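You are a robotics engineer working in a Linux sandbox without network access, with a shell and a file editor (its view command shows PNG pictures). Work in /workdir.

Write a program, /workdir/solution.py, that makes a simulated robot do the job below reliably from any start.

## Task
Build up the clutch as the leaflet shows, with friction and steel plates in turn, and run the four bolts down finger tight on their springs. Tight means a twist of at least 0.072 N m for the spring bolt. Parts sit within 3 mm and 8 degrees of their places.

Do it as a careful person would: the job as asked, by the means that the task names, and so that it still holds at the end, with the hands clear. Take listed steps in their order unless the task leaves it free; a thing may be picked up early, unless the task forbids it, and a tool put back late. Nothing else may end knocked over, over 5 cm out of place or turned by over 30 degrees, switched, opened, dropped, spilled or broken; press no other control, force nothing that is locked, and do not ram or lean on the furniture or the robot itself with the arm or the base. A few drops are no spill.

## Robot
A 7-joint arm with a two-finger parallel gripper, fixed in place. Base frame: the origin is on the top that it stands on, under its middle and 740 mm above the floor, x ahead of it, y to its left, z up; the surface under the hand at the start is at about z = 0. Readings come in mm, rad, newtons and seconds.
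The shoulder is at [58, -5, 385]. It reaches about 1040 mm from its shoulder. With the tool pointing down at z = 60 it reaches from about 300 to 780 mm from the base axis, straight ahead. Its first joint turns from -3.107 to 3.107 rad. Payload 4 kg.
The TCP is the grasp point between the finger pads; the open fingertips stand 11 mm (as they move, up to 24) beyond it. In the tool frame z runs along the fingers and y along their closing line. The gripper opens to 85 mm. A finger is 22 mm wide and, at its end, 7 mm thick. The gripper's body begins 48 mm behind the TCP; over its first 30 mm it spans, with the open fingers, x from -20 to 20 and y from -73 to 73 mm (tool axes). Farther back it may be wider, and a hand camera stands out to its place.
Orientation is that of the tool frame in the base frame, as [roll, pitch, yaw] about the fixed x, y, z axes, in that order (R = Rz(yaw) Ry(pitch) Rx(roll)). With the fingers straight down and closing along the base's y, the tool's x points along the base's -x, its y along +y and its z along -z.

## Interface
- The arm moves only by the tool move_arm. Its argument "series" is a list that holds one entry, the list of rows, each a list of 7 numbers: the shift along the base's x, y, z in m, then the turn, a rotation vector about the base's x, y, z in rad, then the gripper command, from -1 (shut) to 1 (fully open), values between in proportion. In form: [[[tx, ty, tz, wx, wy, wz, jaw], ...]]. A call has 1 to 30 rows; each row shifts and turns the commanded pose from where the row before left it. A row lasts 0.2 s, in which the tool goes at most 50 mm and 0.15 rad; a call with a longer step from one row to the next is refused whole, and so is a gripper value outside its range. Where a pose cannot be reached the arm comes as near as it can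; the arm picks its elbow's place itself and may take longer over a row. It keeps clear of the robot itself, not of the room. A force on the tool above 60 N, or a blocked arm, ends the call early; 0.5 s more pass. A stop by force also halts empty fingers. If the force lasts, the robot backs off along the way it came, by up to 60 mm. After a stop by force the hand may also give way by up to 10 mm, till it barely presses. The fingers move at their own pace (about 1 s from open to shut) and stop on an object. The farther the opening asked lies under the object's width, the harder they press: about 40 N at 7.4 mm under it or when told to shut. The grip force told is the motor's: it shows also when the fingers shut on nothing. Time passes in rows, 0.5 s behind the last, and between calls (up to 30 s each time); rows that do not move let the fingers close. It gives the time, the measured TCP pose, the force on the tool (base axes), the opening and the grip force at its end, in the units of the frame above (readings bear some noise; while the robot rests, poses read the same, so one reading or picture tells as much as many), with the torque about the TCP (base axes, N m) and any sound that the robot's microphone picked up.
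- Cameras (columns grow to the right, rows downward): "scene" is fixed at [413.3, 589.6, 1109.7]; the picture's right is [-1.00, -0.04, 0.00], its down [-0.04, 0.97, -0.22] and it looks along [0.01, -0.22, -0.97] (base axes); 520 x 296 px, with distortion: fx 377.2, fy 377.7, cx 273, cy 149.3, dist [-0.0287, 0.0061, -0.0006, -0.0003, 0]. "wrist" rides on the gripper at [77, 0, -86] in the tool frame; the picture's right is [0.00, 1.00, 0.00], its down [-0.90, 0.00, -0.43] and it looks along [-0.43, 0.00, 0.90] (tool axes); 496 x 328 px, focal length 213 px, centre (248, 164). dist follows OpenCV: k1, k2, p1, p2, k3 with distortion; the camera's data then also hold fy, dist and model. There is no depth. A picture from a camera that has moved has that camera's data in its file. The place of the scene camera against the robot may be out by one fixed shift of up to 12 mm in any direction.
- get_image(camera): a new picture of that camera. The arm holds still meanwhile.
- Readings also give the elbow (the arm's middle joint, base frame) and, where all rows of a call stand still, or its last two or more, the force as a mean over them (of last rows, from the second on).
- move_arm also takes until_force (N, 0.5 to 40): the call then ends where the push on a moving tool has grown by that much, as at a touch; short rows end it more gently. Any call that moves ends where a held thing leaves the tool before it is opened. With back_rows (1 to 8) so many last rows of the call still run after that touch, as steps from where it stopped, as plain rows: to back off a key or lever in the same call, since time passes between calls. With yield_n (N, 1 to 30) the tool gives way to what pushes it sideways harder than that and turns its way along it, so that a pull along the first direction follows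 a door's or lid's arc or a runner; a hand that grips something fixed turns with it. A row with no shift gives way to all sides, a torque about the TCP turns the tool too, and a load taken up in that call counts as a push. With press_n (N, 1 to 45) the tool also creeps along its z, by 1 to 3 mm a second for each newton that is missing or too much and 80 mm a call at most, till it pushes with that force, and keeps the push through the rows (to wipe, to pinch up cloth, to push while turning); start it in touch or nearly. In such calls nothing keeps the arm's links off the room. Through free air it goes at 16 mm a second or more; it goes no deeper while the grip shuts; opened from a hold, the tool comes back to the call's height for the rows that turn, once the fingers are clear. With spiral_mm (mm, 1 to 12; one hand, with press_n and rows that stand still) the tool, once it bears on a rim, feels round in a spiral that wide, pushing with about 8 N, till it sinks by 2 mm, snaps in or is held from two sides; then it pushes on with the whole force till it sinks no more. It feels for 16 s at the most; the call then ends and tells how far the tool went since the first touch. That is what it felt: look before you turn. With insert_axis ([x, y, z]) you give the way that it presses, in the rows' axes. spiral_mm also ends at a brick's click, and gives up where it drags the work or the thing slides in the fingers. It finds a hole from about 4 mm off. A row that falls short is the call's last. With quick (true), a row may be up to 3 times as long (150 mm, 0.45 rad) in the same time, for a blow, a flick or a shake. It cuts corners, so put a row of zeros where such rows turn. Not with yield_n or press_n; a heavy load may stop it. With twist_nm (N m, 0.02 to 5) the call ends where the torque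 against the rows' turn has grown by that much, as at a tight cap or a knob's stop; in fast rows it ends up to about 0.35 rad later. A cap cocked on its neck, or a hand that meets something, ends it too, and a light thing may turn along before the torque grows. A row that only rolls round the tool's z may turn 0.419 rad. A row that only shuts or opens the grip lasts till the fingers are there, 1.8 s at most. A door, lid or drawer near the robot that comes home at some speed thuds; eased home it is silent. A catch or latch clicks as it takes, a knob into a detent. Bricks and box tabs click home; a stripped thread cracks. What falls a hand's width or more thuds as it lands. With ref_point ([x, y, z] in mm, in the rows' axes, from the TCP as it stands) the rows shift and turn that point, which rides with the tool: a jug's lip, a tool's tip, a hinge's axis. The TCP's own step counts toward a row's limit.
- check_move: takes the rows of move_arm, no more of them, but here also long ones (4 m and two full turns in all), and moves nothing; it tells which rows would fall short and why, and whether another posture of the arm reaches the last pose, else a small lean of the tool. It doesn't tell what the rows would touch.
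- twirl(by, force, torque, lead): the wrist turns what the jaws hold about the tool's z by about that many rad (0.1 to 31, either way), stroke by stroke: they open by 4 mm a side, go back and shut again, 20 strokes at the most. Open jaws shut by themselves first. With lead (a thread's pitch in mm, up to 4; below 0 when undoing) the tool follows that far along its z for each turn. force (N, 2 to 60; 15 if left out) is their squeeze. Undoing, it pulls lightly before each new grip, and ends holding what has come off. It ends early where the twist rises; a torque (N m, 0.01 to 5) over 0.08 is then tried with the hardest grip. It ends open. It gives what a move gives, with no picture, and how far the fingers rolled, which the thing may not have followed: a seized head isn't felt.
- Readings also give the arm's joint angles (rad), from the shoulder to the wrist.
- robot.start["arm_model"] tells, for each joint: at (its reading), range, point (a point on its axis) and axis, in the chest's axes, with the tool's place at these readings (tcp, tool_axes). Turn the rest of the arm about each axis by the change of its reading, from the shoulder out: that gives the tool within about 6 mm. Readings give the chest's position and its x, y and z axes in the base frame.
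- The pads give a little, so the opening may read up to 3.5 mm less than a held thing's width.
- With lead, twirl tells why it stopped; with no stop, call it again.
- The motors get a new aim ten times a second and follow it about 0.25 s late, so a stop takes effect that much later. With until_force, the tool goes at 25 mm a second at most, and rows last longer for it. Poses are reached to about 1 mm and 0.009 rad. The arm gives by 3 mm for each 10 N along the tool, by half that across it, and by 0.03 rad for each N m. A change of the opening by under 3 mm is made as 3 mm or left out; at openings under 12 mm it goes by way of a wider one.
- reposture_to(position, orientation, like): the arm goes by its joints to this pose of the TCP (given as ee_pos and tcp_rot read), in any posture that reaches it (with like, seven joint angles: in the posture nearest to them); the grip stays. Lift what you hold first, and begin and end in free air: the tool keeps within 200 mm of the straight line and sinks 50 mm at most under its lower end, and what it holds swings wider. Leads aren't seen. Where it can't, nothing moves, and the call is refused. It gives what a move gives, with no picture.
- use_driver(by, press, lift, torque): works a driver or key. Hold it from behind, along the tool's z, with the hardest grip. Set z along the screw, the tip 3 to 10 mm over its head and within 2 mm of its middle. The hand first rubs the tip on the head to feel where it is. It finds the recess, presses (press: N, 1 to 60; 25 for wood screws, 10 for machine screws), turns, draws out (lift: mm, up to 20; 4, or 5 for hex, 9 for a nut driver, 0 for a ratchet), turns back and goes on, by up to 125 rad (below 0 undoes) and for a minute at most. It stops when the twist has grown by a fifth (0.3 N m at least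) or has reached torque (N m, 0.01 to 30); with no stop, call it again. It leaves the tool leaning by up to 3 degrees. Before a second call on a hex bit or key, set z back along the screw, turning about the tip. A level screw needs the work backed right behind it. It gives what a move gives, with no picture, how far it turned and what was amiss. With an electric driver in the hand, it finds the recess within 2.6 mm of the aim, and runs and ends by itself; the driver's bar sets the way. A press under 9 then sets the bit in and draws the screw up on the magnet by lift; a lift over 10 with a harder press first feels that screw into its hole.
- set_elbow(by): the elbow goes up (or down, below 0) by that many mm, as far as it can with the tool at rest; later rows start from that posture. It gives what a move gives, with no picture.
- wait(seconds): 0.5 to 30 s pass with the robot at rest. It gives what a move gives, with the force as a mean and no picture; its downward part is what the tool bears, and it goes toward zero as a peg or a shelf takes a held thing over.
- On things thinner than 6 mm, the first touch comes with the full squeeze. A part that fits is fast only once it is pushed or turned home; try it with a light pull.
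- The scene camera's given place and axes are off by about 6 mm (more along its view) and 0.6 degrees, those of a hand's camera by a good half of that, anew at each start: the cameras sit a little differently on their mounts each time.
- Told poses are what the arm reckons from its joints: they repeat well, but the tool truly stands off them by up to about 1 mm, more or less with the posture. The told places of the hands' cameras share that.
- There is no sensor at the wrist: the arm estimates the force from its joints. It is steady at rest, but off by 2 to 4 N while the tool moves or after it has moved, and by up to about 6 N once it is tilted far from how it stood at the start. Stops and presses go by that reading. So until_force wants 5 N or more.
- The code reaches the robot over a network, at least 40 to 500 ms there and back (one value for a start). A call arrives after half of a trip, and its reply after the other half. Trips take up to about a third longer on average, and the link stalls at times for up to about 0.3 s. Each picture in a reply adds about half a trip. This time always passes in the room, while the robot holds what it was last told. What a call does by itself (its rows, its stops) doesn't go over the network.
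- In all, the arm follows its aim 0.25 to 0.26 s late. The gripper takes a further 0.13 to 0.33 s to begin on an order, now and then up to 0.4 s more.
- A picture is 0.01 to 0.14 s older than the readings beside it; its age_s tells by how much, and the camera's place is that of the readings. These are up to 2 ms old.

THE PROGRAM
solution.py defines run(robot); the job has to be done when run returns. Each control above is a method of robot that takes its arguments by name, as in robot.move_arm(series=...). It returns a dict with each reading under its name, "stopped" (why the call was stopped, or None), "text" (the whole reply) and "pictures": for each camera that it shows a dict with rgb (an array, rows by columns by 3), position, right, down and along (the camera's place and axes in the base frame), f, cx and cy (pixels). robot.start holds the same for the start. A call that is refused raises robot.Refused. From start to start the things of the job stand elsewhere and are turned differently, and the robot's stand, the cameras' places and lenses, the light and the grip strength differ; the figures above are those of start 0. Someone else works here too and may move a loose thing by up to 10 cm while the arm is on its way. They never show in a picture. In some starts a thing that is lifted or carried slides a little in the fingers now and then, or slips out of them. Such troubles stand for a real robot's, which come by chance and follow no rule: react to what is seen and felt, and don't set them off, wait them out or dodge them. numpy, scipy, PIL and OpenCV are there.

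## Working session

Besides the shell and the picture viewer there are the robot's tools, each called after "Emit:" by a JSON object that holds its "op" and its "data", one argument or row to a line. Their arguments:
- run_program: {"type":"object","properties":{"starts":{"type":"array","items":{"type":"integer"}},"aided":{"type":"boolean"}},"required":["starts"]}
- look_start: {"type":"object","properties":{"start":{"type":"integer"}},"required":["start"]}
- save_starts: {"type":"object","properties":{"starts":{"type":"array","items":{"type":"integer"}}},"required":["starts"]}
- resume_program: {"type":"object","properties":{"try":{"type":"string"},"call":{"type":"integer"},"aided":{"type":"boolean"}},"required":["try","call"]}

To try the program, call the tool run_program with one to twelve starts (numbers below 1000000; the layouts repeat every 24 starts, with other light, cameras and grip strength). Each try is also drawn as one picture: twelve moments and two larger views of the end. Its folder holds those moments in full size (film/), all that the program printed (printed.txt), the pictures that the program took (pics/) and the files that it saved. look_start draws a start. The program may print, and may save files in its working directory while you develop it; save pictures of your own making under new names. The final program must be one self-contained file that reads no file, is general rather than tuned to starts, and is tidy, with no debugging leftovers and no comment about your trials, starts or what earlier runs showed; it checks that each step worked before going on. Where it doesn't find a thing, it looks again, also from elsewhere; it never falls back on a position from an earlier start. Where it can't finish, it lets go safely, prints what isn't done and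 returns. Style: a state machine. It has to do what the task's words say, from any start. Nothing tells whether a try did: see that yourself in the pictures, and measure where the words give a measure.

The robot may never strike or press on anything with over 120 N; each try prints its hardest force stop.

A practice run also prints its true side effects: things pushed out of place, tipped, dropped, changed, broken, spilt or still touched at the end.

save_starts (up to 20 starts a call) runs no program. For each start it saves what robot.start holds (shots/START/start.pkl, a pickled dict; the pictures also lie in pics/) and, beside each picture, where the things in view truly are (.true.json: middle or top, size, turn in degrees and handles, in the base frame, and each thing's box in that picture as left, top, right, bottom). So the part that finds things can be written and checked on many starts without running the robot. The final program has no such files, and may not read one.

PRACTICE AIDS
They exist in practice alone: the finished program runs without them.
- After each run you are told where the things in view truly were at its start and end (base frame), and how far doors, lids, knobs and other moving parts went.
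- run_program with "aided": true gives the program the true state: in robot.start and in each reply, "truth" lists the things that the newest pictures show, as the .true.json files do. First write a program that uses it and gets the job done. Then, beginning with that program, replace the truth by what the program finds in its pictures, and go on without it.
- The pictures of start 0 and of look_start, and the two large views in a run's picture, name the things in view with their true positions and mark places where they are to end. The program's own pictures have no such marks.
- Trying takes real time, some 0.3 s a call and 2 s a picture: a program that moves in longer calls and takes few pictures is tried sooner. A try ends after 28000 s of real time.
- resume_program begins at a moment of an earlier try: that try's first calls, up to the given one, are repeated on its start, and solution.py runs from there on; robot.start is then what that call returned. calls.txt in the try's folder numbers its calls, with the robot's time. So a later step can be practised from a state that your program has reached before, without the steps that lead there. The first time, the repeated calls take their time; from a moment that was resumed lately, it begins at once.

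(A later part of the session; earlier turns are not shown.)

```bash
cd /workdir && cat summ.py && python summ.py 023 | cut -c1-220 | head -220
```

```text
import sys,glob,re,collections
run=sys.argv[1]
for d in sorted(glob.glob(f'runs/{run}_start*'),key=lambda d:int(d.split('start')[1])):
    s=d.split('start')[1]
    if len(sys.argv)>2 and s not in sys.argv[2:]: continue
    L=[l.rstrip() for l in open(d+'/printed.txt') if l.strip()]
    C=collections.OrderedDict()
    for i,l in enumerate(L):
        if l.startswith('Trouble'):
            p=L[i-1]; m=re.match(r"(#\d+/\d+) \S+ !! (\w+) \('?([a-z]*)[^,]*, (\d+)\)",p)
            k=(m.group(2),m.group(4),l[9:90]) if m else ('?','?',l[9:90])
            C.setdefault(k,[]).append(m.group(1) if m else '')
        if re.search(r' check .* False False',l): C.setdefault(('check','',l.split(' check ')[1]),[]).append(l.split()[0])
        if '!!BUG' in l: C.setdefault(('BUG','',''),[]).append(str(i))
    end=[l for l in L if ' end ' in l]
    print(s,'OK' if any(l.startswith('The clutch is') for l in L) else 'FAIL',end[-1] if end else '')
    for k,v in C.items(): print('    ',*k,v[0],'x%d'%len(v) if len(v)>1 else '')
2 OK #1036/231 2387s end 18 cpu 128.18
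     pick 7 the pressure plate is not seen where it was #227/64 
     inspect 7 the pressure plate is not where it was thought to be #237/68 
     put 14 the bolt has slid in the fingers #476/129 
     put 14 the bolt cannot be put on the block as it is held #477/129 x2
     put 14 the part slipped out of the fingers #538/137 
     put 16 the part slipped out of the fingers #810/187 
     inspect 16 the bolt is not where it was thought to be #822/191 
3 OK #1074/245 2467s end 18 cpu 138.28
     put 4 the part slipped out of the fingers #174/48 
     put 5 the steel plate is not seen in the fingers #224/60 x3
     pick 8 the fingers met something beside the release bearing #338/86 
     inspect 8 the release bearing is not where it was thought to be #348/90 
     pick 9 the part slipped out of the fingers #396/103 
     put 15 the part slipped out of the fingers #691/169 x2
     inspect 15 the bolt is not where it was thought to be #721/177 
     put 16 the bolt has slid in the fingers #888/209 
     put 16 the bolt cannot be put on the block as it is held #889/209 x2
     put 17 the bolt did not go in #1037/237 
5 OK #964/202 2436s end 18 cpu 112.77
     put 17 the bolt did not go in #886/188 
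6 OK #900/198 2314s end 18 cpu 115.50
     put 14 a move was stopped: stopped in row 7: the arm was blocked; the commanded pose is  #449/116 
     inspect 17 the bolt is not where it was thought to be #774/173 
9 OK #1043/255 2586s end 18 cpu 137.76
     pick 7 the pressure plate is not seen where it was #246/68 
     inspect 7 the pressure plate is not where it was thought to be #256/72 
     put 13 the spring is not seen in the fingers #430/122 x3
     put 13 the part slipped out of the fingers #486/132 
     put 16 the part slipped out of the fingers #798/191 
     put 17 the part slipped out of the fingers #888/209 
     check  bolt False False inspect #899/213 
     inspect 17 the bolt is not where it was thought to be #907/217 x3
13 OK #1081/242 2663s end 18 cpu 140.14
     pick 15 the bolt is not seen where it was #547/137 
     inspect 15 the bolt is not where it was thought to be #559/141 
     put 16 the part slipped out of the fingers #743/172 
     inspect 16 the bolt is not where it was thought to be #754/176 
     put 17 the bolt is not seen in the fingers #920/208 x2
     put 17 no clear way to a pose #921/208 x2
     put 17 the part slipped out of the fingers #936/209 
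     inspect 17 the bolt is not where it was thought to be #950/213 
14 OK #975/221 2402s end 18 cpu 115.36
     put 13 the part slipped out of the fingers #410/111 
     check  spring False False inspect #421/115 
     inspect 13 the spring is not where it was thought to be #429/119 
     pick 17 the bolt was not gripped as planned #910/208 
15 OK #1229/254 3173s end 18 cpu 188.22
     put 4 the part slipped out of the fingers #183/48 
     inspect 4 the friction plate is not where it was thought to be #194/52 
     inspect 14 no view of a place #545/138 
     inspect 15 no view of a place #652/156 
     put 16 the bolt did not go in #791/180 
     put 16 the bolt has slid in the fingers #794/181 
     put 16 the bolt cannot be put on the block as it is held #795/181 
     inspect 16 no view of a place #858/190 x2
     put 17 the bolt did not go in #1085/231 
     put 17 the bolt has slid in the fingers #1088/232 
     put 17 the bolt cannot be put on the block as it is held #1089/232 
17 OK #908/206 2399s end 18 cpu 123.98
     put 14 the part slipped out of the fingers #442/118 
18 FAIL 
     put 6 the part slipped out of the fingers #226/58 x2
     check  friction plate False False inspect #261/66 x2
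     inspect 6 the friction plate is not where it was thought to be #269/70 x3
     BUG   130 
22 OK #1179/274 3275s end 18 cpu 211.60
     put 8 the part slipped out of the fingers #261/72 
     check  release bearing False False plan #272/76 
     pick 8 the release bearing was not gripped as planned #280/77 
     put 14 the arm did not arrive: the force on the tool passed its limit at 70 N (the readi #444/118 
     inspect 14 the bolt is not where it was thought to be #462/122 
     inspect 17 the bolt is not where it was thought to be #848/194 x4
     put 17 the part slipped out of the fingers #970/224 
     check  bolt False False inspect #981/228 
     pick 17 the bolt is caught on something #1016/241 x3
     put 17 the bolt did not go in #1124/264 
     put 17 the bolt's thread has not caught #1134/265 
23 FAIL #912/246 2697s end 15 cpu 1481.18
     inspect 14 no view of a place #503/127 x2
     put 15 the bolt has slid in the fingers #629/151 
     put 15 the bolt cannot be put on the block as it is held #630/151 x2
     plan 15 no way to grip the bolt #709/163 x31
```

```bash
cd /workdir && grep -v '^\s*$' runs/023_start18/printed.txt | sed -n '95,175p' | cut -c1-200
```

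```text
      T friction plate [0.6 -0.1 52.0] yaw 135 tilt 0
      T friction plate [0.6 -0.1 43.0] yaw -180 tilt 0
      T friction plate [1.3 -0.8 48.0] yaw 135 tilt 0
#265/68 477s measure friction plate 2 0.09 [4.8 -8.0 53.3] 4.03
#267/69 481s measure friction plate 3 0.08 [4.6 -7.9 53.7] 5.37
#269/70 490s measure friction plate 2 0.08 [8.0 -5.6 55.8] 4.85
#269/70 490s !! inspect ('friction plate', 6) tcp [13.1 -13.1 177.0] w 85.00 
Trouble: the friction plate is not where it was thought to be
#274/72 499s measure pressure plate 2 0.80 [-410.7 -143.0 14.9] 6.88
#274/72 499s ===== 6 pressure plate [-410.7 -143.0 14.9] tilt 7 2
      T clutch pressure plate [-410.8 -143.1 16.0] yaw -51 tilt 7
#274/72 499s plan bench 0.00 w 33.20 43.20 lean 6.88 [0.0 0.0 18.0] t 0.28
#277/73 503s hover pressure plate 0.79 [-0.0 -0.6 0.7 | 0.3 -0.4 0.7]
#282/73 510s grip 32.80 33.20 [0.5 -0.4 0.5 | 0.0 0.2 0.3]
#285/74 511s hold pressure plate 1 0.81 0.81 [0.1 0.1 -0.6 | -0.1 0.4 0.1] 32.80
#290/74 523s down False [0.1 0.4 0.5 | 0.1 -0.0 -0.2] [0.6 -2.5 -0.7]
#300/77 542s search []
#310/82 563s search [('fri', [-232, 24, 11])]
#314/84 576s measure friction plate 2 0.27 [-227.8 25.1 1.5] 0.00
#316/85 579s measure friction plate 3 0.27 [-227.1 25.3 1.5] 0.00
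#318/86 592s measure friction plate 2 0.27 [-226.6 25.1 1.5] 0.00
#318/86 592s !! inspect ('friction plate', 6) tcp [-232.7 25.0 132.6] w 84.60 
Trouble: the friction plate is not where it was thought to be
#325/89 604s search []
#335/94 627s search [('fri', [0, 0, 57])]
#339/96 640s seat friction plate 0.49 0.08 [-0.7 0.2 -3.7 | 0.5 0.5 0.2]
#344/98 655s seat friction plate 0.40 0.05 [-0.6 -0.1 -1.5 | -1.6 1.3 -0.2]
#344/98 655s check friction plate False False inspect
      T friction plate [0.6 -0.1 52.0] yaw 135 tilt 0
      T friction plate [0.6 -0.1 43.0] yaw -180 tilt 0
      T friction plate [1.3 -0.8 48.0] yaw 135 tilt 0
#348/100 664s measure friction plate 2 0.05 [-7.8 -11.0 54.1] 4.12
#350/101 667s measure friction plate 3 0.08 [4.3 -7.9 54.0] 4.98
#352/102 676s measure friction plate 2 0.08 [7.5 -5.7 55.7] 4.67
#352/102 676s !! inspect ('friction plate', 6) tcp [13.1 -13.1 177.4] w 84.60 
Trouble: the friction plate is not where it was thought to be
!!BUG Traceback (most recent call last):
  File "solution.py", line 2429, in g
    try: nxt=f(self)
             ~^^^^^^
  File "solution.py", line 2230, in search
    bench.take_stock(eyes.look_about(self.hints.pop(kind) * [1, 1, 0]), [kind])
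    ~~~~~~~~~~~~~~~~^^^^^^^^^^^^^^^^^^^^^^^^^^^^^^^^^^^^^^^^^^^^^^^^^^^^^^^^^^^
  File "solution.py", line 1436, in take_stock
    self.parts += self.candidates(kind, pictures)[:self.missing(kind)]
                  ~~~~~~~~~~~~~~~^^^^^^^^^^^^^^^^
  File "solution.py", line 1402, in candidates
    found = spot_plates(kind, pictures, self.basket.p, STATION_HALF + 130)
  File "solution.py", line 1204, in spot_plates
    found += grid.matches(grid.mosaic(pictures, kind.colour)[0], template, 75, [0], 8, 30)
                          ~~~~~~~~~~~^^^^^^^^^^^^^^^^^^^^^^^
  File "solution.py", line 681, in mosaic
    return (total / (weight + 1e-12)).astype(np.float32), weight > 0
           ^^^^^^^^^^^^^^^^^^^^^^^^^^^^^^^^^
AttributeError: 'float' object has no attribute 'astype'
Traceback (most recent call last):
  File "solution.py", line 2405, in run
    try: body(Proxy(robot))
         ~~~~^^^^^^^^^^^^^^
  File "solution.py", line 2466, in body
    job.run(job.choose if RESUME else job.learn); note('end',len(job.bench.fitted()),'cpu',_time.process_time())
    ~~~~~~~^^^^^^^^^^^^^^^^^^^^^^^^^^^^^^^^^^^^^
  File "solution.py", line 2182, in run
    state = state()
  File "solution.py", line 2429, in g
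    try: nxt=f(self)
             ~^^^^^^
  File "solution.py", line 2230, in search
    bench.take_stock(eyes.look_about(self.hints.pop(kind) * [1, 1, 0]), [kind])
    ~~~~~~~~~~~~~~~~^^^^^^^^^^^^^^^^^^^^^^^^^^^^^^^^^^^^^^^^^^^^^^^^^^^^^^^^^^^
  File "solution.py", line 1436, in take_stock
    self.parts += self.candidates(kind, pictures)[:self.missing(kind)]
                  ~~~~~~~~~~~~~~~^^^^^^^^^^^^^^^^
  File "solution.py", line 1402, in candidates
    found = spot_plates(kind, pictures, self.basket.p, STATION_HALF + 130)
  File "solution.py", line 1204, in spot_plates
    found += grid.matches(grid.mosaic(pictures, kind.colour)[0], template, 75, [0], 8, 30)
                          ~~~~~~~~~~~^^^^^^^^^^^^^^^^^^^^^^^
  File "solution.py", line 681, in mosaic
    return (total / (weight + 1e-12)).astype(np.float32), weight > 0
           ^^^^^^^^^^^^^^^^^^^^^^^^^^^^^^^^^
```

```bash
cd /workdir && grep -E 'ladder|slow|shut|twirl' runs/023_start5/printed.txt | cut -c1-260 | head -40; grep -h REFUSED runs/023_start*/printed.txt | cut -c1-220 | head -20;  grep -c REFUSED runs/023_start*/printed.txt
```

```text
#589/139 971s twirl 7.99 [-0.0 1.2 6.6] 0.89 20.70 
#591/139 1015s twirl 7.99 [0.3 0.1 5.0] 0.45 18.90 
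#593/139 1050s twirl 7.99 [0.4 -0.1 3.6] 0.51 18.90 
#595/139 1094s twirl 7.99 [-0.0 -0.2 2.8] 0.36 18.90 
#597/139 1124s twirl 4.01 [0.3 0.1 2.3] 0.38 18.90 the twist at the wrist rose to the torque asked for
#599/139 1136s twirl 0.04 [0.4 0.3 1.8] 0.15 18.90 the twist at the wrist rose to the torque asked for
#603/139 1141s shut [349.6, 459.5, 117.0] [-3.14, 0.002, -0.361] w 12.00 38.60 F [1.8, -0.3, 0.9] M [0.29, 0.24, 0.06]  {'mean force': [1.88, -0.69, 1.01]}
#604/139 1142s slow [349.6, 459.5, 117.0] [-3.14, 0.002, -0.385] w 12.00 38.60 F [0.1, 0.4, 1.2] M [0.11, 0.05, 0.13]  {'mean force': [0.24, 0.56, 1.15]}
#605/139 1144s slow [349.6, 459.5, 117.0] [-3.14, 0.002, -0.41] w 12.00 38.90 F [-0.2, 0.1, 1.5] M [0.17, 0.08, 0.15]  {'mean force': [-0.2, 0.15, 1.67]}
#606/139 1145s slow [349.6, 459.5, 117.0] [-3.14, 0.002, -0.435] w 12.00 39.00 F [1.6, 0.1, 1.2] M [0.13, 0.36, 0.14]  {'mean force': [1.6, 0.08, 1.2]}
#607/139 1146s slow [349.6, 459.5, 117.0] [-3.14, 0.002, -0.463] w 12.00 39.40 F [0.6, -0.4, 1.4] M [0.15, 0.2, 0.17]  {'mean force': [0.68, -0.43, 1.43]}
#608/139 1147s slow [349.6, 459.5, 117.0] [-3.14, 0.002, -0.487] w 12.00 38.50 F [1.0, 0.8, 0.5] M [0.0, 0.22, 0.21]  {'mean force': [0.99, 0.69, 0.63]}
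#609/139 1148s slow [349.6, 459.6, 117.0] [-3.14, 0.002, -0.513] w 12.00 39.30 F [-0.3, 0.3, 0.5] M [0.06, 0.07, 0.13]  {'mean force': [-0.31, 0.21, 0.5]}
#699/158 1334s twirl 7.99 [0.3 0.2 6.8] 0.49 18.90 
#701/158 1370s twirl 7.99 [-0.1 0.6 5.8] 0.31 18.90 
#703/158 1414s twirl 7.99 [-0.2 -0.1 3.7] 0.84 18.90 
#705/158 1448s twirl 7.99 [-0.3 -0.1 2.7] 0.55 18.90 
#707/158 1496s twirl 3.81 [-0.3 -0.0 2.8] 0.29 18.90 the twist at the wrist rose to the torque asked for
#709/158 1510s twirl 0.30 [-0.1 0.1 1.6] 0.35 18.90 the twist at the wrist rose to the torque asked for
#713/158 1529s ladder 0.2 [389.7, 419.7, 117.6] [-3.14, 0.007, 0.265] w 18.90 0.00 F [1.3, 0.2, -0.1] M [0.16, 0.21, -0.14] the twist at the wrist rose to the torque asked for {'mean force': [1.21, 0.42, -0.21], 'fingers rolled': 0.471, 'strokes': 2}
#715/158 1542s ladder 0.3 [389.9, 419.7, 117.6] [-3.14, 0.0, -0.056] w 18.90 0.10 F [1.6, 0.3, 0.2] M [0.09, 0.27, -0.14] the twist at the wrist rose to the torque asked for {'mean force': [1.55, 0.32, 0.21], 'fingers rolled': 0.192, 'strokes': 2}
#807/177 1724s twirl 7.99 [0.1 0.1 6.5] 0.39 18.90 
#809/177 1769s twirl 7.99 [0.2 0.4 4.8] 0.69 18.90 
#811/177 1804s twirl 7.99 [0.2 0.0 3.6] 0.35 18.90 
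#813/177 1848s twirl 7.99 [0.6 0.3 3.6] 0.24 18.90 
#815/177 1878s twirl 5.27 [0.2 0.1 1.4] 0.43 18.90 the twist at the wrist rose to the torque asked for
#817/177 1891s twirl 0.04 [0.2 -0.0 1.1] 0.12 18.90 the twist at the wrist rose to the torque asked for
#821/177 1908s ladder 0.3 [350.2, 420.1, 117.1] [-3.14, 0.0, -1.7] w 18.90 0.10 F [2.4, 0.8, 1.0] M [0.07, 0.4, -0.05] the twist at the wrist rose to the torque asked for {'mean force': [2.46, 0.78, 0.92], 'fingers rolled': 0.192, 'strokes': 2}
#823/177 1932s ladder 0.5 [352.0, 421.6, 118.0] [3.14, 0.007, -2.543] w 18.40 0.00 F [1.0, 0.4, 0.0] M [0.17, 0.17, -0.12]  {'mean force': [1.12, 0.16, 0.57], 'fingers rolled': 3.997, 'strokes': 2}
#935/197 2158s twirl 7.99 [-0.5 0.1 7.0] 0.58 21.20 
#937/197 2202s twirl 7.99 [0.4 -0.0 5.4] 0.56 21.20 
#939/197 2237s twirl 7.99 [0.0 -0.1 3.5] 0.71 21.20 
#941/197 2281s twirl 7.99 [-0.5 -0.2 3.6] 0.92 20.70 
#943/197 2322s twirl 6.42 [0.2 -0.2 2.2] 0.64 20.70 the twist at the wrist rose to the torque asked for
#945/197 2335s twirl 0.04 [0.2 -0.3 0.8] 0.24 18.90 the twist at the wrist rose to the torque asked for
#949/197 2379s ladder 0.5 [388.7, 459.1, 118.6] [-3.131, 0.012, 0.396] w 18.40 0.20 F [2.7, 1.4, 1.4] M [0.08, 0.33, -0.28] it turns too hard, or the strokes slip, at about 0.48 N m {'mean force': [2.73, 1.37, 1.39], 'fingers rolled': 3.316, 'strokes': 5}
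#951/197 2417s ladder 0.9 [389.0, 459.2, 118.7] [-3.137, 0.002, 0.341] w 19.60 0.10 F [2.2, 0.5, 0.2] M [-0.02, 0.45, -0.02] it turns too hard, or the strokes slip, at about 0.47 N m {'mean force': [2.1, 0.51, 0.21], 'fingers rolled': 2.793, 'strokes': 5}
#29 REFUSED [1.5, 0.93, -0.0, 0.74, -0.07, 1.5, 2.04] [1.67, 0.42, 0.0, 1.7, -0.09, 1.04, 1.91] [80.0, 640.0, 296.0] [-7.0, 427.0, 296.0] False  it found no way there; nothing moved
#601 REFUSED [1.68, 0.84, -0.04, 1.89, 0.07, 0.42, 0.87] [1.08, 0.95, 0.0, 2.17, 1.55, -0.85, -0.01] [2.0, 436.0, 71.0] [21.0, 424.0, 110.0] True  it found no way there; nothing moved
#632 REFUSED [1.04, 0.89, -0.24, 1.93, 1.27, 0.04, 0.07] [0.55, 0.8, 0.0, 2.19, 1.94, -0.85, -0.2] [207.0, 503.0, 69.0] [201.0, 339.0, 150.0] True  it found no way there; nothing moved
#705 REFUSED [1.54, 0.85, -0.47, 2.16, 1.0, 0.76, -0.1] [1.57, 0.34, -0.0, 2.28, -0.0, 0.52, 0.09] [56.0, 295.0, 88.0] [59.0, 296.0, 200.0] False  it found no way there; nothing moved
#777 REFUSED [1.48, 0.87, -0.01, 1.81, -0.07, 0.63, -0.22] [1.2, 0.85, 0.0, 2.17, 1.58, -0.67, -0.2] [76.0, 409.0, 70.0] [19.0, 424.0, 110.0] True  it found no way there; nothing moved
#807 REFUSED [1.05, 0.82, -0.2, 1.92, 1.34, 0.0, -0.12] [0.54, 0.66, 0.0, 2.19, 2.05, -0.91, -0.36] [225.0, 531.0, 108.0] [202.0, 339.0, 200.0] True  it found no way there; nothing moved
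#910 REFUSED [1.56, 0.81, -0.49, 1.98, -2.05, -0.7, 0.76] [1.21, 0.79, -0.0, 1.96, -1.34, 0.35, 0.03] [1.0, 426.0, 110.0] [137.0, 509.0, 110.0] True  it found no way there; nothing moved
#923 REFUSED [-0.18, 1.46, -1.3, 1.92, -2.53, -0.86, 1.39] [-0.12, 1.19, -1.12, 1.92, -1.38, 0.03, 0.13] [210.0, 338.0, 163.0] [400.0, 488.0, 244.0] True  it found no way there; nothing moved
#638 REFUSED [-0.61, 0.81, 0.04, 2.01, -0.38, 0.46, -0.58] [-0.2, 0.98, 0.0, 2.07, -1.49, -0.67, 0.15] [386.0, -186.0, 71.0] [432.0, -269.0, 66.0] True  it found no way there; nothing moved
#761 REFUSED [-0.18, 0.86, 0.03, 2.09, -1.62, -0.64, 0.31] [-0.74, 0.84, 0.0, 1.66, -0.23, 0.8, -0.66] [432.0, -269.0, 110.0] [431.0, -270.0, 110.0] False  it found no way there; nothing moved
#858 REFUSED [-0.32, 0.81, 0.02, 2.26, 0.89, 0.38, 0.17] [-1.14, 0.78, 0.0, 2.08, 2.07, -0.59, -0.5] [292.0, -176.0, 71.0] [354.0, -273.0, 110.0] True  it found no way there; nothing moved
#528 REFUSED [1.65, 0.76, -0.49, 1.84, -2.26, -0.8, 0.95] [0.89, 0.86, -0.26, 1.89, -1.41, 0.18, 0.38] [-45.0, 449.0, 150.0] [234.0, 537.0, 115.0] True  it found no way there; nothing moved
#639 REFUSED [1.51, 0.88, -0.48, 2.03, -2.0, -0.6, 0.59] [1.41, 0.98, -0.24, 1.8, -1.27, 0.24, 0.1] [5.0, 400.0, 71.0] [-64.0, 552.0, 66.0] True  it found no way there; nothing moved
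#671 REFUSED [1.48, 0.69, -0.6, 2.1, -2.04, -0.72, 0.84] [0.82, 0.82, -0.28, 2.01, -1.32, 0.25, 0.34] [5.0, 394.0, 150.0] [201.0, 479.0, 116.0] True  it found no way there; nothing moved
#780 REFUSED [1.52, 0.69, -0.56, 2.06, -2.11, -0.72, 0.82] [0.82, 0.83, -0.28, 1.99, -1.34, 0.24, 0.32] [4.0, 396.0, 150.0] [208.0, 489.0, 114.0] True  it found no way there; nothing moved
#841 REFUSED [1.34, 0.77, -0.52, 2.16, -1.83, -0.63, 0.66] [0.86, 0.73, -0.0, 2.13, -1.16, 0.41, 0.09] [81.0, 386.0, 110.0] [235.0, 380.0, 110.0] True  it found no way there; nothing moved
#879 REFUSED [1.09, 0.71, -0.04, 2.41, -1.91, -0.3, 0.06] [0.33, 1.05, 0.0, 1.88, -0.49, 0.99, -0.15] [241.0, 198.0, 91.0] [253.0, 195.0, 73.0] True  it found no way there; nothing moved
#961 REFUSED [1.47, 0.7, -0.58, 2.05, -2.11, -0.73, 0.84] [0.81, 0.83, -0.28, 1.99, -1.35, 0.24, 0.34] [11.0, 401.0, 150.0] [217.0, 488.0, 115.0] True  it found no way there; nothing moved
#1092 REFUSED [-0.01, 0.63, 0.0, 2.34, 2.24, -0.9, -0.2] [0.39, 0.63, -0.62, 2.05, 1.34, 0.36, 0.27] [249.0, 188.0, 200.0] [404.0, 374.0, 200.0] True  it found no way there; nothing moved
#1119 REFUSED [1.58, 0.83, -0.04, 1.95, 0.36, 0.49, 0.61] [1.16, 0.85, 0.0, 2.26, 1.5, -0.68, -0.05] [87.0, 391.0, 70.0] [19.0, 395.0, 110.0] True  it found no way there; nothing moved
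runs/023_start13/printed.txt:8
runs/023_start14/printed.txt:3
runs/023_start15/printed.txt:10
runs/023_start17/printed.txt:2
runs/023_start18/printed.txt:0
runs/023_start2/printed.txt:6
runs/023_start22/printed.txt:3
runs/023_start23/printed.txt:3
runs/023_start3/printed.txt:3
runs/023_start5/printed.txt:6
runs/023_start6/printed.txt:8
runs/023_start9/printed.txt:1
```

```bash
cd /workdir && cat lg.py; python lg.py 023 23 440 740 'twirl' | cut -c1-190 | head -120
```

```text
import sys,re
run,s,a,b=sys.argv[1],sys.argv[2],int(sys.argv[3]),int(sys.argv[4]); on=False
for l in open(f'runs/{run}_start{s}/printed.txt'):
    m=re.match(r'#(\d+)/',l)
    if m: on=a<=int(m.group(1))<=b
    if on and l.strip() and not (len(sys.argv)>5 and re.search(sys.argv[5],l)): print(re.sub(r'^(#\S+) \d+s',r'\1',l.rstrip()).replace('clutch ','').replace(' plate','').replace('release ','').replace('lifter ','')[:170])
#442/117 grip 17.60 21.62 [0.8 0.8 2.1 | 0.2 0.1 0.1]
#445/118 hold bolt 2 0.92 0.92 [1.5 0.2 -0.1 | 0.0 0.0 0.0] 17.30
#449/118 down True [-0.5 1.1 0.8 | -0.0 -0.1 -0.0] [-1.2 -1.0 2.1]
#456/120 measure bolt 2 0.87 [65.1 266.3 10.1] 110.00
#456/120 ===== 14 bolt [65.1 266.3 10.1] tilt 110 2
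#456/120 plan bench 61.00 w 19.00 29.00 lean 5.00 [0.0 0.0 17.0] t 1.28
#459/121 hover bolt 0.91 [0.1 -0.1 0.0 | -0.0 -0.0 -1.1]
#463/121 grip 18.40 19.00 [0.8 0.3 -1.0 | -0.0 0.1 0.3]
#466/122 hold bolt 2 0.92 0.92 [-0.5 -0.1 0.2 | 0.0 0.0 0.0] 18.40
#469/122 down False [0.1 0.2 -0.3 | -0.2 -0.2 0.2] [0.0 -3.8 2.5]
#476/124 measure bolt 2 0.84 [59.5 267.1 8.0] 61.00
#476/124 ===== 14 bolt [59.5 267.1 8.0] tilt 61 2
#476/124 plan block 0.00 w 19.00 29.00 lean 15.00 [4.0 0.0 20.0] t 3.91
#480/125 hover bolt 0.87 [0.5 0.5 0.0 | 0.0 0.0 0.2]
#483/125 grip 18.70 19.00 [0.8 0.7 0.0 | -0.0 -0.0 0.2]
#486/126 hold bolt 2 0.76 0.77 [-2.0 0.2 2.4 | 0.0 8.7 0.0] 18.70
#488 REFUSED [1.66, 0.67, 0.02, 2.22, -1.98, -0.21, 1.08] [1.04, 0.89, -0.0, 1.92, -1.2, 0.55, 0.44] [96.0, 392.0, 110.0] [163.0, 473.0, 85.0] True  it found no way there
#498/127 hold bolt 2 0.82 0.82 [1.7 -0.4 0.1 | 0.0 0.0 0.0] 18.40
#498/127 drift 0.85 [0.2 1.2 0.2 | 0.0 0.0 0.1]
#500/127 down False [-0.1 -0.1 0.6 | 0.2 0.1 0.1] [0.5 -4.9 0.4]
#503/127 !! inspect ('bolt', 14) tcp [-108.7 109.1 70.2] w 85.30
Trouble: no view of a place
#504/127 !! inspect ('bolt', 14) tcp [-109.4 108.8 115.2] w 85.30
Trouble: no view of a place
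#513/129 measure bolt 2 0.86 [-107.5 129.2 18.5] 0.00
#513/129 ===== 14 bolt [-107.5 129.2 18.5] tilt 0 2
#513/129 plan basket 0.00 w 11.00 21.00 lean 5.00 [-0.0 0.0 21.0] t 0.85
#516/130 hover bolt 0.85 [0.2 -0.6 0.0 | 0.0 0.0 0.0]
#519/130 grip 11.90 11.00 [-0.0 0.3 0.3 | 0.2 0.1 -0.1]
#522/131 hold bolt 2 0.86 0.86 [0.0 -0.3 0.1 | 0.0 0.0 0.0] 11.90
#524/132 hold bolt 2 0.91 0.91 [-0.2 0.2 0.1 | 0.0 0.0 0.0] 11.90
#524/132 drift 0.81 [0.3 0.2 0.1 | 0.0 0.0 0.1]
#527/132 down True [-0.6 0.1 -0.9 | 0.3 -0.1 -0.1] [1.7 -1.2 1.3]
#528/132 spiral [-0.5 -0.2 -1.2 | 1.3 0.0 -1.5] [-4.0 12.1 6.4]
#530/132 pull [0.5 -1.2 -0.1 | 0.1 0.2 -34.4] [-1.0 -0.7 0.5] stopped in row 3: the force on the tool changed by as much a
#537/134 seat bolt 0.91 0 [0.1 0.3 0.1 | -0.9 1.4 0.1]
#537/134 check bolt True False tighten
#540/135 hover bolt 0.92 [0.3 0.4 0.0 | 0.0 0.0 0.0]
#561/137 seat bolt 0.90 0 [0.2 0.3 0.2 | -0.8 -0.5 0.0]
#561/137 check bolt True True choose
#566/139 measure bolt 2 0.86 [56.4 60.7 18.1] 110.00
#566/139 ===== 15 bolt [56.4 60.7 18.1] tilt 110 2
      T spring bolt [56.7 61.3 18.0] yaw 124 tilt 112
#566/139 plan bench 110.00 w 22.07 32.07 lean 0.00 [0.0 0.0 20.0] t 9.39
#571/140 hover bolt 0.89 [-0.1 -0.1 0.0 | 0.0 -0.0 -1.0]
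#574/140 grip 17.60 22.07 [1.0 0.2 1.2 | 0.1 -0.1 -0.0]
#577/141 hold bolt 2 0.89 0.89 [-0.5 0.6 -0.1 | 0.0 0.0 0.0] 17.60
#581/141 down False [-0.4 -0.3 0.4 | -0.1 -0.0 0.0] [-0.2 -1.2 0.5]
#588/143 measure bolt 2 0.00 [62.3 270.7 10.1] 110.00
#590/144 measure bolt 3 0.84 [62.4 270.4 10.1] 110.00
#590/144 ===== 15 bolt [62.4 270.4 10.1] tilt 110 3
      T spring bolt [62.6 271.3 10.0] yaw -163 tilt 112
#590/144 plan bench 61.00 w 19.00 29.00 lean 10.00 [-0.0 0.0 17.0] t 0.74
#593/145 hover bolt 0.81 [0.0 -0.1 0.0 | -0.0 -0.0 -0.4]
#596/145 grip 18.70 19.00 [0.1 -0.1 0.4 | 0.1 0.5 0.0]
#599/146 hold bolt 2 0.83 0.85 [-2.6 -0.1 3.3 | 0.0 -7.9 -0.0] 18.70
#604/146 down False [-0.0 0.1 -1.0 | 0.1 -0.1 -0.2] [1.9 -1.6 0.9]
#614/148 measure bolt 2 0.85 [60.6 337.0 8.0] 61.00
#614/148 ===== 15 bolt [60.6 337.0 8.0] tilt 61 2
      T spring bolt [59.8 338.3 7.0] yaw -66 tilt 61
#614/148 plan block 0.00 w 19.00 29.00 lean 15.00 [-4.0 -0.0 20.0] t 4.47
#618/149 hover bolt 0.94 [-0.5 0.2 0.0 | 0.0 0.0 0.4]
#622/149 grip 18.70 19.00 [0.6 -0.2 -0.2 | -0.1 -0.4 0.1]
#625/150 hold bolt 2 0.96 0.96 [-0.0 0.2 -0.0 | 0.0 0.0 0.0] 18.70
#629/151 hold bolt 2 0.90 0.91 [5.1 0.1 -5.2 | 0.0 4.4 -0.0] 18.70
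#629/151 !! put ('bolt', 15) tcp [-117.7 118.7 72.7] w 18.70
Trouble: the bolt has slid in the fingers
#630/151 !! put ('bolt', 15) tcp [-118.1 118.4 116.9] w 18.70
Trouble: the bolt cannot be put on the block as it is held
#631/151 !! put ('bolt', 15) tcp [-118.2 119.0 162.9] w 18.70
Trouble: the bolt cannot be put on the block as it is held
#633 REFUSED [0.22, 0.63, 0.08, 2.21, 2.3, -1.02, -0.27] [0.95, 0.68, 0.04, 2.01, 1.33, -0.08, 0.18] [253.0, 221.0, 208.0] [373.0, 443.0, 155.0] True  it found no way the
#640/151 down False [-0.0 -0.3 0.2 | 0.1 0.0 -0.1] [-0.2 -0.1 0.5]
#647/153 measure bolt 2 0.87 [0.9 207.8 10.1] 110.00
#647/153 ===== 15 bolt [0.9 207.8 10.1] tilt 110 2
      T spring bolt [1.3 208.5 10.0] yaw -109 tilt 107
#647/153 plan bench 61.00 w 19.00 29.00 lean 10.00 [-0.0 0.0 17.0] t 1.64
#650/154 hover bolt 0.83 [-0.2 0.1 0.0 | 0.0 0.0 2.7]
#655/154 grip 18.70 19.00 [0.3 0.8 0.0 | -0.1 -0.1 -0.1]
#658/155 hold bolt 2 0.85 0.85 [0.1 -0.6 0.4 | 0.0 0.0 0.0] 18.70
#662/155 down False [-0.3 -0.1 -0.8 | -0.0 -0.2 -0.1] [0.5 -3.1 0.8]
#672/157 measure bolt 2 0.85 [60.4 346.4 8.0] 61.00
#672/157 ===== 15 bolt [60.4 346.4 8.0] tilt 61 2
      T spring bolt [59.9 347.3 7.0] yaw -145 tilt 61
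#672/157 plan block 0.00 w 19.00 29.00 lean 15.00 [-4.0 -0.0 20.0] t 4.45
#676/158 hover bolt 0.94 [-0.3 0.2 0.0 | -0.0 0.0 -0.7]
#679/158 grip 18.40 19.00 [0.2 0.7 -0.1 | -0.0 0.0 0.2]
#682/159 hold bolt 2 0.93 0.93 [0.2 0.4 -0.2 | 0.0 0.0 0.0] 18.40
#683 REFUSED [1.53, 0.94, -0.44, 1.79, 0.75, 0.82, 0.11] [0.84, 0.8, -0.22, 2.0, 1.53, -0.08, -0.09] [15.0, 405.0, 71.0] [281.0, 467.0, 106.0] True  it found no way there
#693/160 hold bolt 2 0.96 0.96 [0.9 -0.5 -0.1 | 0.0 0.0 0.0] 18.40
#693/160 drift 0.04 [-0.4 1.0 0.0 | 0.0 0.0 -0.1]
#697/160 down False [0.5 -0.2 -1.1 | -0.1 0.6 -0.1] [-0.2 -1.3 0.1]
#707/162 measure bolt 2 0.00 [-108.6 125.4 11.7] 0.00
#709/163 measure bolt 3 0.84 [-108.4 125.4 12.1] 0.00
#709/163 ===== 15 bolt [-108.4 125.4 12.1] tilt 0 3
      T spring bolt [-109.1 126.0 12.0] yaw -151 tilt 0
#709/163 !! plan ('bolt', 15) tcp [-118.9 116.3 95.4] w 85.30
Trouble: no way to grip the bolt
#714/165 measure bolt 2 0.00 [-108.8 125.5 11.8] 0.00
#716/166 measure bolt 3 0.84 [-108.8 125.5 11.8] 0.00
#716/166 ===== 15 bolt [-108.8 125.5 11.8] tilt 0 3
#716/166 !! plan ('bolt', 15) tcp [-107.5 128.6 89.8] w 85.30
Trouble: no way to grip the bolt
#721/168 measure bolt 2 0.84 [-108.8 125.1 11.1] 0.00
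#721/168 ===== 15 bolt [-108.8 125.1 11.1] tilt 0 2
      T spring bolt [-109.1 126.0 12.0] yaw -151 tilt 0
#721/168 !! plan ('bolt', 15) tcp [-105.8 124.2 89.5] w 85.30
Trouble: no way to grip the bolt
#726/170 measure bolt 2 0.00 [-108.5 125.1 11.9] 0.00
#728/171 measure bolt 3 0.82 [-108.6 125.2 12.0] 0.00
#728/171 ===== 15 bolt [-108.6 125.2 12.0] tilt 0 3
      T spring bolt [-109.1 126.0 12.0] yaw -151 tilt 0
#728/171 !! plan ('bolt', 15) tcp [-115.9 122.0 88.7] w 85.30
Trouble: no way to grip the bolt
#733/173 measure bolt 2 0.84 [-108.4 125.5 11.8] 0.00
#733/173 ===== 15 bolt [-108.4 125.5 11.8] tilt 0 2
      T spring bolt [-109.1 126.0 12.0] yaw -151 tilt 0
#733/173 !! plan ('bolt', 15) tcp [-109.5 122.2 89.9] w 85.30
Trouble: no way to grip the bolt
#739/175 measure bolt 2 0.00 [-109.1 125.3 11.4] 0.00
```

```bash
cd /workdir && cat src/g_eyes.py src/h_plan.py
```

```text
# ---------------------------------------------------------------------------------------------
# Looking
# ---------------------------------------------------------------------------------------------

class Eyes:
    """Aims the hand camera, and fills the bench with what it sees."""

    def __init__(self, arm, bench):
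        self.arm, self.bench = arm, bench
        self.mount = NO_SHIFT                # where the hand camera is, from where it is told to be
        self.mat = None

    def snap(self):
        data = self.arm.robot.get_image(camera="wrist")["pictures"]["wrist"]
        return Picture(data, self.mount, self.arm.pose, self.arm.opening, self.mat)

    @staticmethod
    def aim(target, distance, yaw, slant):
        """The tool's pose for a view toward yaw, slant off the vertical, clear of the fingers."""
        R = rot_z(yaw) @ rot_y(0.33 - slant) @ tool_down(0)
        sight = heading(yaw) * np.sin(slant) - UP * np.cos(slant)
        return Pose(target - distance * sight - R @ CAMERA_ON_TOOL.p, R)

    def look(self, target, distance, slant=0.2, yaw=None, hiders=(), unlike=()):
        """Takes a picture of a place, from as near to the wished view as the arm can get.

        The view is not blocked by the hiders, and differs from those of the pictures in unlike.
        """
        arm, solids, views = self.arm, self.bench.airspace(), []
        for way, lean, span in itertools.product(np.arange(16) * PI / 8 + (yaw or 0.0),
                                                 np.arange(-0.35, 1.0, 0.15), (1.0, 1.2, 1.5)):
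            pose = self.aim(target, span * distance, way, lean)
            sight = unit(pose(CAMERA_ON_TOOL.p) - target)
            cost = 1.5 * abs(abs(lean) - slant) + 0.3 * (lean < 0) + 2.5 * (span - 1)
            cost += 0 if yaw is None else abs(wrap(way - yaw))
            cost += 0.15 * angle_between(pose.R, arm.pose.R)
            cost += sum(3 * max(0, 1.3 * slant - np.arccos(min(1, sight @ unit(other.camera.p - target))))
                        for other in unlike)
            views.append((cost, pose))
        way = np.linspace(0, 1, 40)[4:, None]
        ranked = []
        for cost, pose in sorted(views, key=lambda view: view[0]):
            if len(ranked) >= 4 and cost > min(item[0] for item in ranked):
                break
            if (arm.hand_gaps(pose.p[None], pose.R[None], solids)[0] < 8 or 0 > clearance(
                    list(hiders) + STAND, target + way * (pose(CAMERA_ON_TOOL.p) - target), 6, False)):
                continue
            best = arm.choose(pose, solids, arm.joints)
            if best:
                ranked.append((cost + 0.5 * best[0], pose))
        for _, pose in sorted(ranked, key=lambda item: item[0])[:4]:
            try:
                arm.travel(pose)
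            except NoWay:
                continue
            return self.snap()
        raise NoWay("no view of a place")

    def look_round(self, views):
        """Pictures for those of the views, given as arguments of look, that can be had."""
        pictures = []
        for view in views:
            try:
                pictures.append(self.look(*view))
            except NoWay:
                continue
        return pictures

    def find_basket(self):
        """Finds the basket and returns a picture of it from above."""
        scene = Picture(self.arm.robot.get_image(camera="scene")["pictures"]["scene"])
        places = [pose.p for pose in sorted(spot_baskets(scene), key=lambda pose: pose.p[0] < 150)]
        places += [SHOULDER * [1, 1, 0] + 470 * heading(turn) for turn in (0, 0.6, -0.6, 1.2, -1.2)]
        for place in places:
            for picture in self.look_round([(place, 440, 0.1)]):
                basket = locate_basket(picture, place)
                if basket is None:
                    continue
                self.mat = mat_colour(picture, basket)
                picture.set_mat(self.mat)
                scene.set_mat(mat_colour(scene, basket))
                self.bench.basket = face_leaflet([picture, scene], basket)
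                if self.bench.basket is not None:
                    return picture
        raise Trouble("the clutch basket was not found")

    def learn_station(self):
        """Finds the fixed things, and the error of the hand camera's mount by views of the basket."""
        bench = self.bench
        pictures = [self.find_basket()]
        bench.headroom = 110
        outward = bearing_of(bench.basket.p - SHOULDER)
        for height, distance, views in ((50, 300, ((0.45, 1), (0.45, -1), (0.45, 0))),
                                        (70, 190, ((0.5, 1), (0.5, -1), (0.5, 0), (0.1, 0)))):
            pictures += self.look_round((bench.basket.p + height * UP, distance, slant,
                                         outward + side * PI / 2, bench.fixtures()[-1:])
                                        for slant, side in views)
            bench.basket, share, self.mount = calibrate(pictures, bench.basket, self.mount)
            bench.leaflet = locate_leaflet(pictures, bench.basket)
            bench.headroom = 90
        if share < 0.5:
            raise Trouble("the basket could not be measured")
        bench.overview = pictures + self.survey()
        bench.leaflet = locate_leaflet(bench.overview, bench.basket)
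        if bench.leaflet is None:
            raise Trouble("the leaflet was not found")
        bench.block = locate_block(bench.overview, bench.basket.p, STATION_HALF, bench.fixtures())
        if bench.block is None:
            raise Trouble("the spring block was not found")
        bench.take_stock(bench.overview)
        bench.headroom = 24

    def survey(self, radius=300, turn=0.0):
        """Pictures of the whole station."""
        hiders = [leaflet_solid(self.bench.leaflet or self.bench.basket @ level(0, -158))]
        places = [self.bench.basket(radius * heading(turn + k * PI / 4)) for k in range(5)]
        if flat_distance(places[0], self.arm.pose.p) > flat_distance(places[-1], self.arm.pose.p):
            places.reverse()
        return self.look_round((place, 400, 0.2, None, hiders) for place in places)

    def look_about(self, place):
        """Pictures from three sides of the bench round a place."""
        pictures = []
        for _ in range(3):
            pictures += self.look_round([(place, 270, 0.4, None, self.bench.fixtures()[1:], pictures)])
        return pictures

    def inspect(self, part, yaw=None):
        """Measures a part in close pictures and returns them, or None if it is not there."""
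        bench, pictures = self.bench, []
        distance, slant = (215, 0.35) if part.kind in PLATES else (165, 0.62)
        for count in (0, 2, 3, 2):
            hiders = bench.hiders(part.middle, part)
            blocking = [solid for solid in hiders if solid.distance(part.middle + 30 * UP) < 60]
            pictures.append(self.look(part.middle + 4 * UP, distance, slant, None if pictures else yaw,
                                      blocking, pictures))
            if count and bench.measure(part, pictures[-count:]):
                return pictures
        return None

    def verify(self, part):
        """The pose of a part on or above its seat, or None. In doubt it takes a second look."""
        pictures, leaflet = [], [leaflet_solid(self.bench.leaflet)]
        for _ in range(2):
            for _ in range(2):
                pictures.append(self.look(part.middle, 170, 0.5, None, leaflet, pictures))
            pose = self.bench.find_on_seat(part, pictures[-2:])
            if part.sits_at(pose):
                break
        return pose

    def drift(self, picture, name, held):
        """How far the basket or the block seems shifted as the arm stands now."""
        bench = self.bench
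        if name not in ("basket", "block"):
            return NO_SHIFT
        pose, outline = (bench.basket, BASKET_OUTLINE) if name == "basket" else (bench.block, BLOCK_OUTLINE)
        hiders = bench.clutch_hiders(held) + held.kind.solids(held.pose)
        found, share = fit_outline([picture], outline, pose, freedoms((2, 2, 2, 0, 0, 0.01)), (3, 2, 1.5, 1.5),
                                   lambda _: hiders)
        note("drift", share, found.offset_from(pose))
        return found @ pose.inverse if share > 0.45 else NO_SHIFT


# ---------------------------------------------------------------------------------------------
# Planning how a part is held and where it is let go
# ---------------------------------------------------------------------------------------------

MOST_LEAN = np.radians(51)
HOVER = 36.0                                 # the hand stops this far above a grip to look
LET_GO = 4.0                                 # the jaws open by this much to let go
TURNS = np.arange(24) * PI / 12
ROLLS = (0.0, 0.17, 0.3, 0.42)


@dataclass
class Pinch:
    """A place to hold a part: the pads close along the y of a frame given in the part's own."""
    frame: Pose
    width: float
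    depth: float                             # how far the fingertips should reach past its origin
    cost: float = 0.0
    sure: bool = True                        # False if the part may turn as the jaws shut


def wall_pinch(radius, angle, z, width, cost=0.0, roll=0.0):
    """A pinch across a ring's wall. With a roll the hand leans out, which lets the arm reach farther."""
    frame = Pose(radius * heading(angle) + z * UP, rot_z(angle - PI / 2) @ rot(vec(-roll, 0, 0)))
    return Pinch(frame, width * np.cos(roll) + 2 * z * np.sin(roll), 7.5, cost + 4 * roll)


def rough_pinches(part):
    """Pinches across a small part from any side, to lift it out of a tight place."""
    points, pinches = part.pose(part.kind.points()), []
    for yaw in TURNS[:1 if abs(part.pose.axis[2]) > 0.97 else 12]:
        across = Pose(part.middle, rot_z(yaw)).local(points)
        low, high = across.min(0), across.max(0)
        frame = Pose(part.middle, rot_z(yaw)) @ Pose((low + high) / 2)
        pinches.append(Pinch(part.pose.inverse @ frame, high[1] - low[1], 7.0, sure=False))
    return pinches


HEAD_PINCH = Pinch(level(0, 0, 5.2), 11.0, 3.2)
PINCHES = {
    FRICTION: [wall_pinch(*wall, roll) for roll in ROLLS
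               for wall in ((49.7, PI / 8, 1.5, 11.7, 0.0), (52.6, 0.0, 1.5, 17.5, 0.5))],
    STEEL: [wall_pinch(48.5, PI / 12, 1.0, 14.0, 0.1)]
    + [wall_pinch(48.0, 0.0, 1.0, 14.5, 0.0, roll) for roll in ROLLS],
    PRESSURE: [Pinch(level(0, 0, 14.5), 33.2, 5.0)],
    BEARING: [Pinch(level(0, 0, 6.0), 26.0, 3.0)],
    PIN: [Pinch(level(0, 0, 18.8), 15.0, 5.0), Pinch(level(0, 0, 5.0), 8.4, 5.0, 0.5)],
    SPRING: [Pinch(level(0, 0, 19.0), 17.0, 7.0)],
    BOLT: [Pinch(level(0, 0, 0.6), 19.0, 7.0)],
}


@dataclass
class Target:
    """Where a part may be put, as poses that are all as good, and what that asks of the grip."""
    name: str
    poses: list
    drop: float                              # how far above it the part may be let go
    top: float                               # the height of the things round it
    lean: float = MOST_LEAN
    pinches: list = None
    snug: bool = False                       # whether it may have to be felt for
    press: float = 0.0                       # how far the hand aims beyond it, to be sure of a touch
    fall: float = 0.0                        # how far the part slides on by itself


@dataclass
class Grip:
    pinch: Pinch
    hold: Pose                               # the tool in the part's frame
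    start: Pose                              # the part, turned about its z to suit the hold
    gape: float                              # the opening before the jaws shut


def lean_of(R):
    """How far the fingers point away from straight down."""
    return np.arccos(np.clip(-R[..., 2, 2], -1, 1))


class Planner:
    """Finds the cheapest way to take a part and put it on a target."""

    def __init__(self, arm, bench, part, clutter=()):
        self.arm, self.part = arm, part
        self.solids = bench.obstacles(part) + list(clutter)
        self.reach_costs = {}
        self.work = 0                        # tool poses that have been tried against the solids

    def reach_cost(self, tool):
        """How awkward it is for the arm to come down to a pose; infinite if it cannot."""
        key = tuple(np.round(np.r_[tool.p / 12, 40 * tool.R[:, 1:].ravel()]))
        if key not in self.reach_costs:
            cost, near = np.inf, self.arm.joints
            above = self.arm.choose(tool.shifted((HOVER + 12) * UP), self.solids, near)
            if above:
                below = self.arm.choose(tool, self.solids, above[1])
                if below and np.abs(below[1] - above[1]).max() < 0.7:
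                    cost = 0.4 * (above[0] + below[0])
            self.reach_costs[key] = cost
        return self.reach_costs[key]

    def gaps(self, tools, openings, rise=0.0, extra=()):
        """For each tool pose, the least gap round the fingers and that round the rest of the hand."""
        p, R = np.array([tool.p for tool in tools]) + rise * UP, np.array([tool.R for tool in tools])
        self.work += len(tools) + 4
        tips, balls = p + 10 * R[:, :, 2], hand_balls(openings[-1])
        fingers = np.vstack([finger_points(round(opening)) for opening in openings])
        near = [solid for solid in self.solids + list(extra) if solid.distance(tips).min() < 55]
        body = clearance(self.solids, p[:, None] + np.einsum("nij,kj->nki", R, balls[:, :3]), balls[:, 3])
        return clearance(near, p[:, None] + np.einsum("nij,kj->nki", R, fingers)), body

    def cheapest(self, tools, costs):
        """The least total cost among the tool poses, with its index."""
        best = np.inf, None
        for k in np.argsort(costs):
            if costs[k] >= best[0]:
                break
            best = min(best, (costs[k] + self.reach_cost(tools[k]), k), key=lambda item: item[0])
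        return best

    def best_grip(self, pinch, hold):
        """The cost and the grip that suit a hold best."""
        kind, pose = self.part.kind, self.part.pose
        turns = (np.arange(kind.repeats) * 2 * PI / kind.repeats if kind.marks is not None
                 else TURNS if abs(pose.axis[2]) > 0.97 else [0.0])
        starts = [start for start in map(pose.turned, turns)
                  if np.linalg.norm(start(hold((0, 0, -WRIST))) - SHOULDER) < UPPER_ARM + FOREARM - 7]
        tools, best = [start @ hold for start in starts], (np.inf, None)
        for spare, penalty in ((10, 0.0), (6, 0.5)):
            if best[0] <= penalty or not starts:
                break
            openings = (pinch.width + 2, pinch.width + spare)
            fingers, body = self.gaps(tools, openings)
            costs = np.where((fingers > 0.5) & (body > 3), penalty, np.inf)
            if np.isfinite(costs).any():
                aside, _ = self.gaps(tools, openings, 4.0)
                costs += 0.3 * np.maximum(0, 4 - aside) + 0.04 * np.maximum(0, 15 - body)
                costs += [sum(angle_between(tool.R, R) < 0.5 for R in self.part.shunned) for tool in tools]
                cost, k = self.cheapest(tools, costs)
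                if cost < best[0]:
                    best = cost, Grip(pinch, hold, starts[k], pinch.width + spare)
        return best

    def rises(self, pinch, hold, goals, drop):
        """For each goal, how far above it the hand is clear enough to let go."""
        tools = [goal @ hold for goal in goals]
        openings = (pinch.width, pinch.width + LET_GO)
        rises, open_ones = np.full(len(tools), np.inf), np.arange(len(tools))
        rise = 0.0
        while rise <= drop and len(open_ones):
            fingers, body = self.gaps([tools[k] for k in open_ones], openings, rise)
            short = np.maximum(1.0 - fingers, 5.0 - body)
            rises[open_ones[short <= 0]] = rise
            open_ones = open_ones[short > 0]
            rise += max(0.5, short[short > 0].min(initial=99))
        return rises

    def best_goal(self, pinch, hold, target):
        """The cost, and the pose on the target with the height above it, that suit a hold best."""
        goals = [goal for goal in target.poses if lean_of(goal.R @ hold.R) < target.lean + 0.02]
        if not goals:
            return np.inf, None
        rises = self.rises(pinch, hold, goals, target.drop)
        if not np.isfinite(rises).any():
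            return np.inf, None
        tools = [(goal @ hold).shifted(min(rise, target.drop) * UP) for goal, rise in zip(goals, rises)]
        _, body = self.gaps(tools, (pinch.width,))
        cost, k = self.cheapest(tools, 0.06 * rises + 0.04 * np.maximum(0, 15 - body))
        return cost, None if k is None else (goals[k], rises[k])

    def holds(self, target):
        """Pinches with tool poses in the part's frame, each with a cost, the cheapest first."""
        kind, pose, found = self.part.kind, self.part.pose, []
        goals = np.array([goal.R for goal in target.poses])
        own = kind.solids(NO_SHIFT)[:1 if kind in PLATES else 3]
        for pinch, lean, flip in itertools.product(target.pinches or PINCHES[kind],
                                                   np.radians(np.arange(-50, 51, 5)), (0, PI)):
            if not pinch.sure and round(np.degrees(lean)) % 15:
                continue
            upward = pose.R[2] @ pinch.frame.R
            slope = np.arctan2(upward[0], upward[2]) if upward[2] < 0.97 else 0.0
            R = pinch.frame.R @ rot_y(lean + slope) @ tool_down(flip)
            last = lean_of(goals @ R).min()
            if last > target.lean + 0.01:
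                continue
            depths = [*np.arange(pinch.depth, 1, -1.5)] + [pinch.frame.p[2] - 0.6] * (kind in RINGS)
            asides = (0, -4, 4, -7, 7) if abs(lean) > 0.25 and kind not in PLATES else (0,)
            for depth, aside in itertools.product(depths, asides):
                hold = Pose(pinch.frame.p + R @ (aside, 0, depth - finger_reach(pinch.width)), R)
                if clearance(own, hold(finger_points(round(pinch.width + 6))), table=False) > 0.3:
                    cost = pinch.cost + lean ** 2 + last ** 2 + 0.3 * abs(lean) + 0.07 * abs(aside)
                    cost += 4 * (1 / depth - 1 / pinch.depth) + 0.06 * (pinch.depth - depth)
                    found.append((cost, pinch, hold))
        return sorted(found, key=lambda item: item[0])

    def plan(self, target):
        """The best grip for putting the part on a target, or None."""
        best, self.work = (np.inf, None), 0
        for cost, pinch, hold in self.holds(target):
            if cost + 0.4 >= best[0] or self.work > (30000 if best[1] is None else 6000):
                break
            taking, grip = self.best_grip(pinch, hold)
            if cost + taking < best[0]:
                total = cost + taking + self.best_goal(pinch, hold, target)[0]
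                best = min(best, (total, grip), key=lambda item: item[0])
        return best[1]
```

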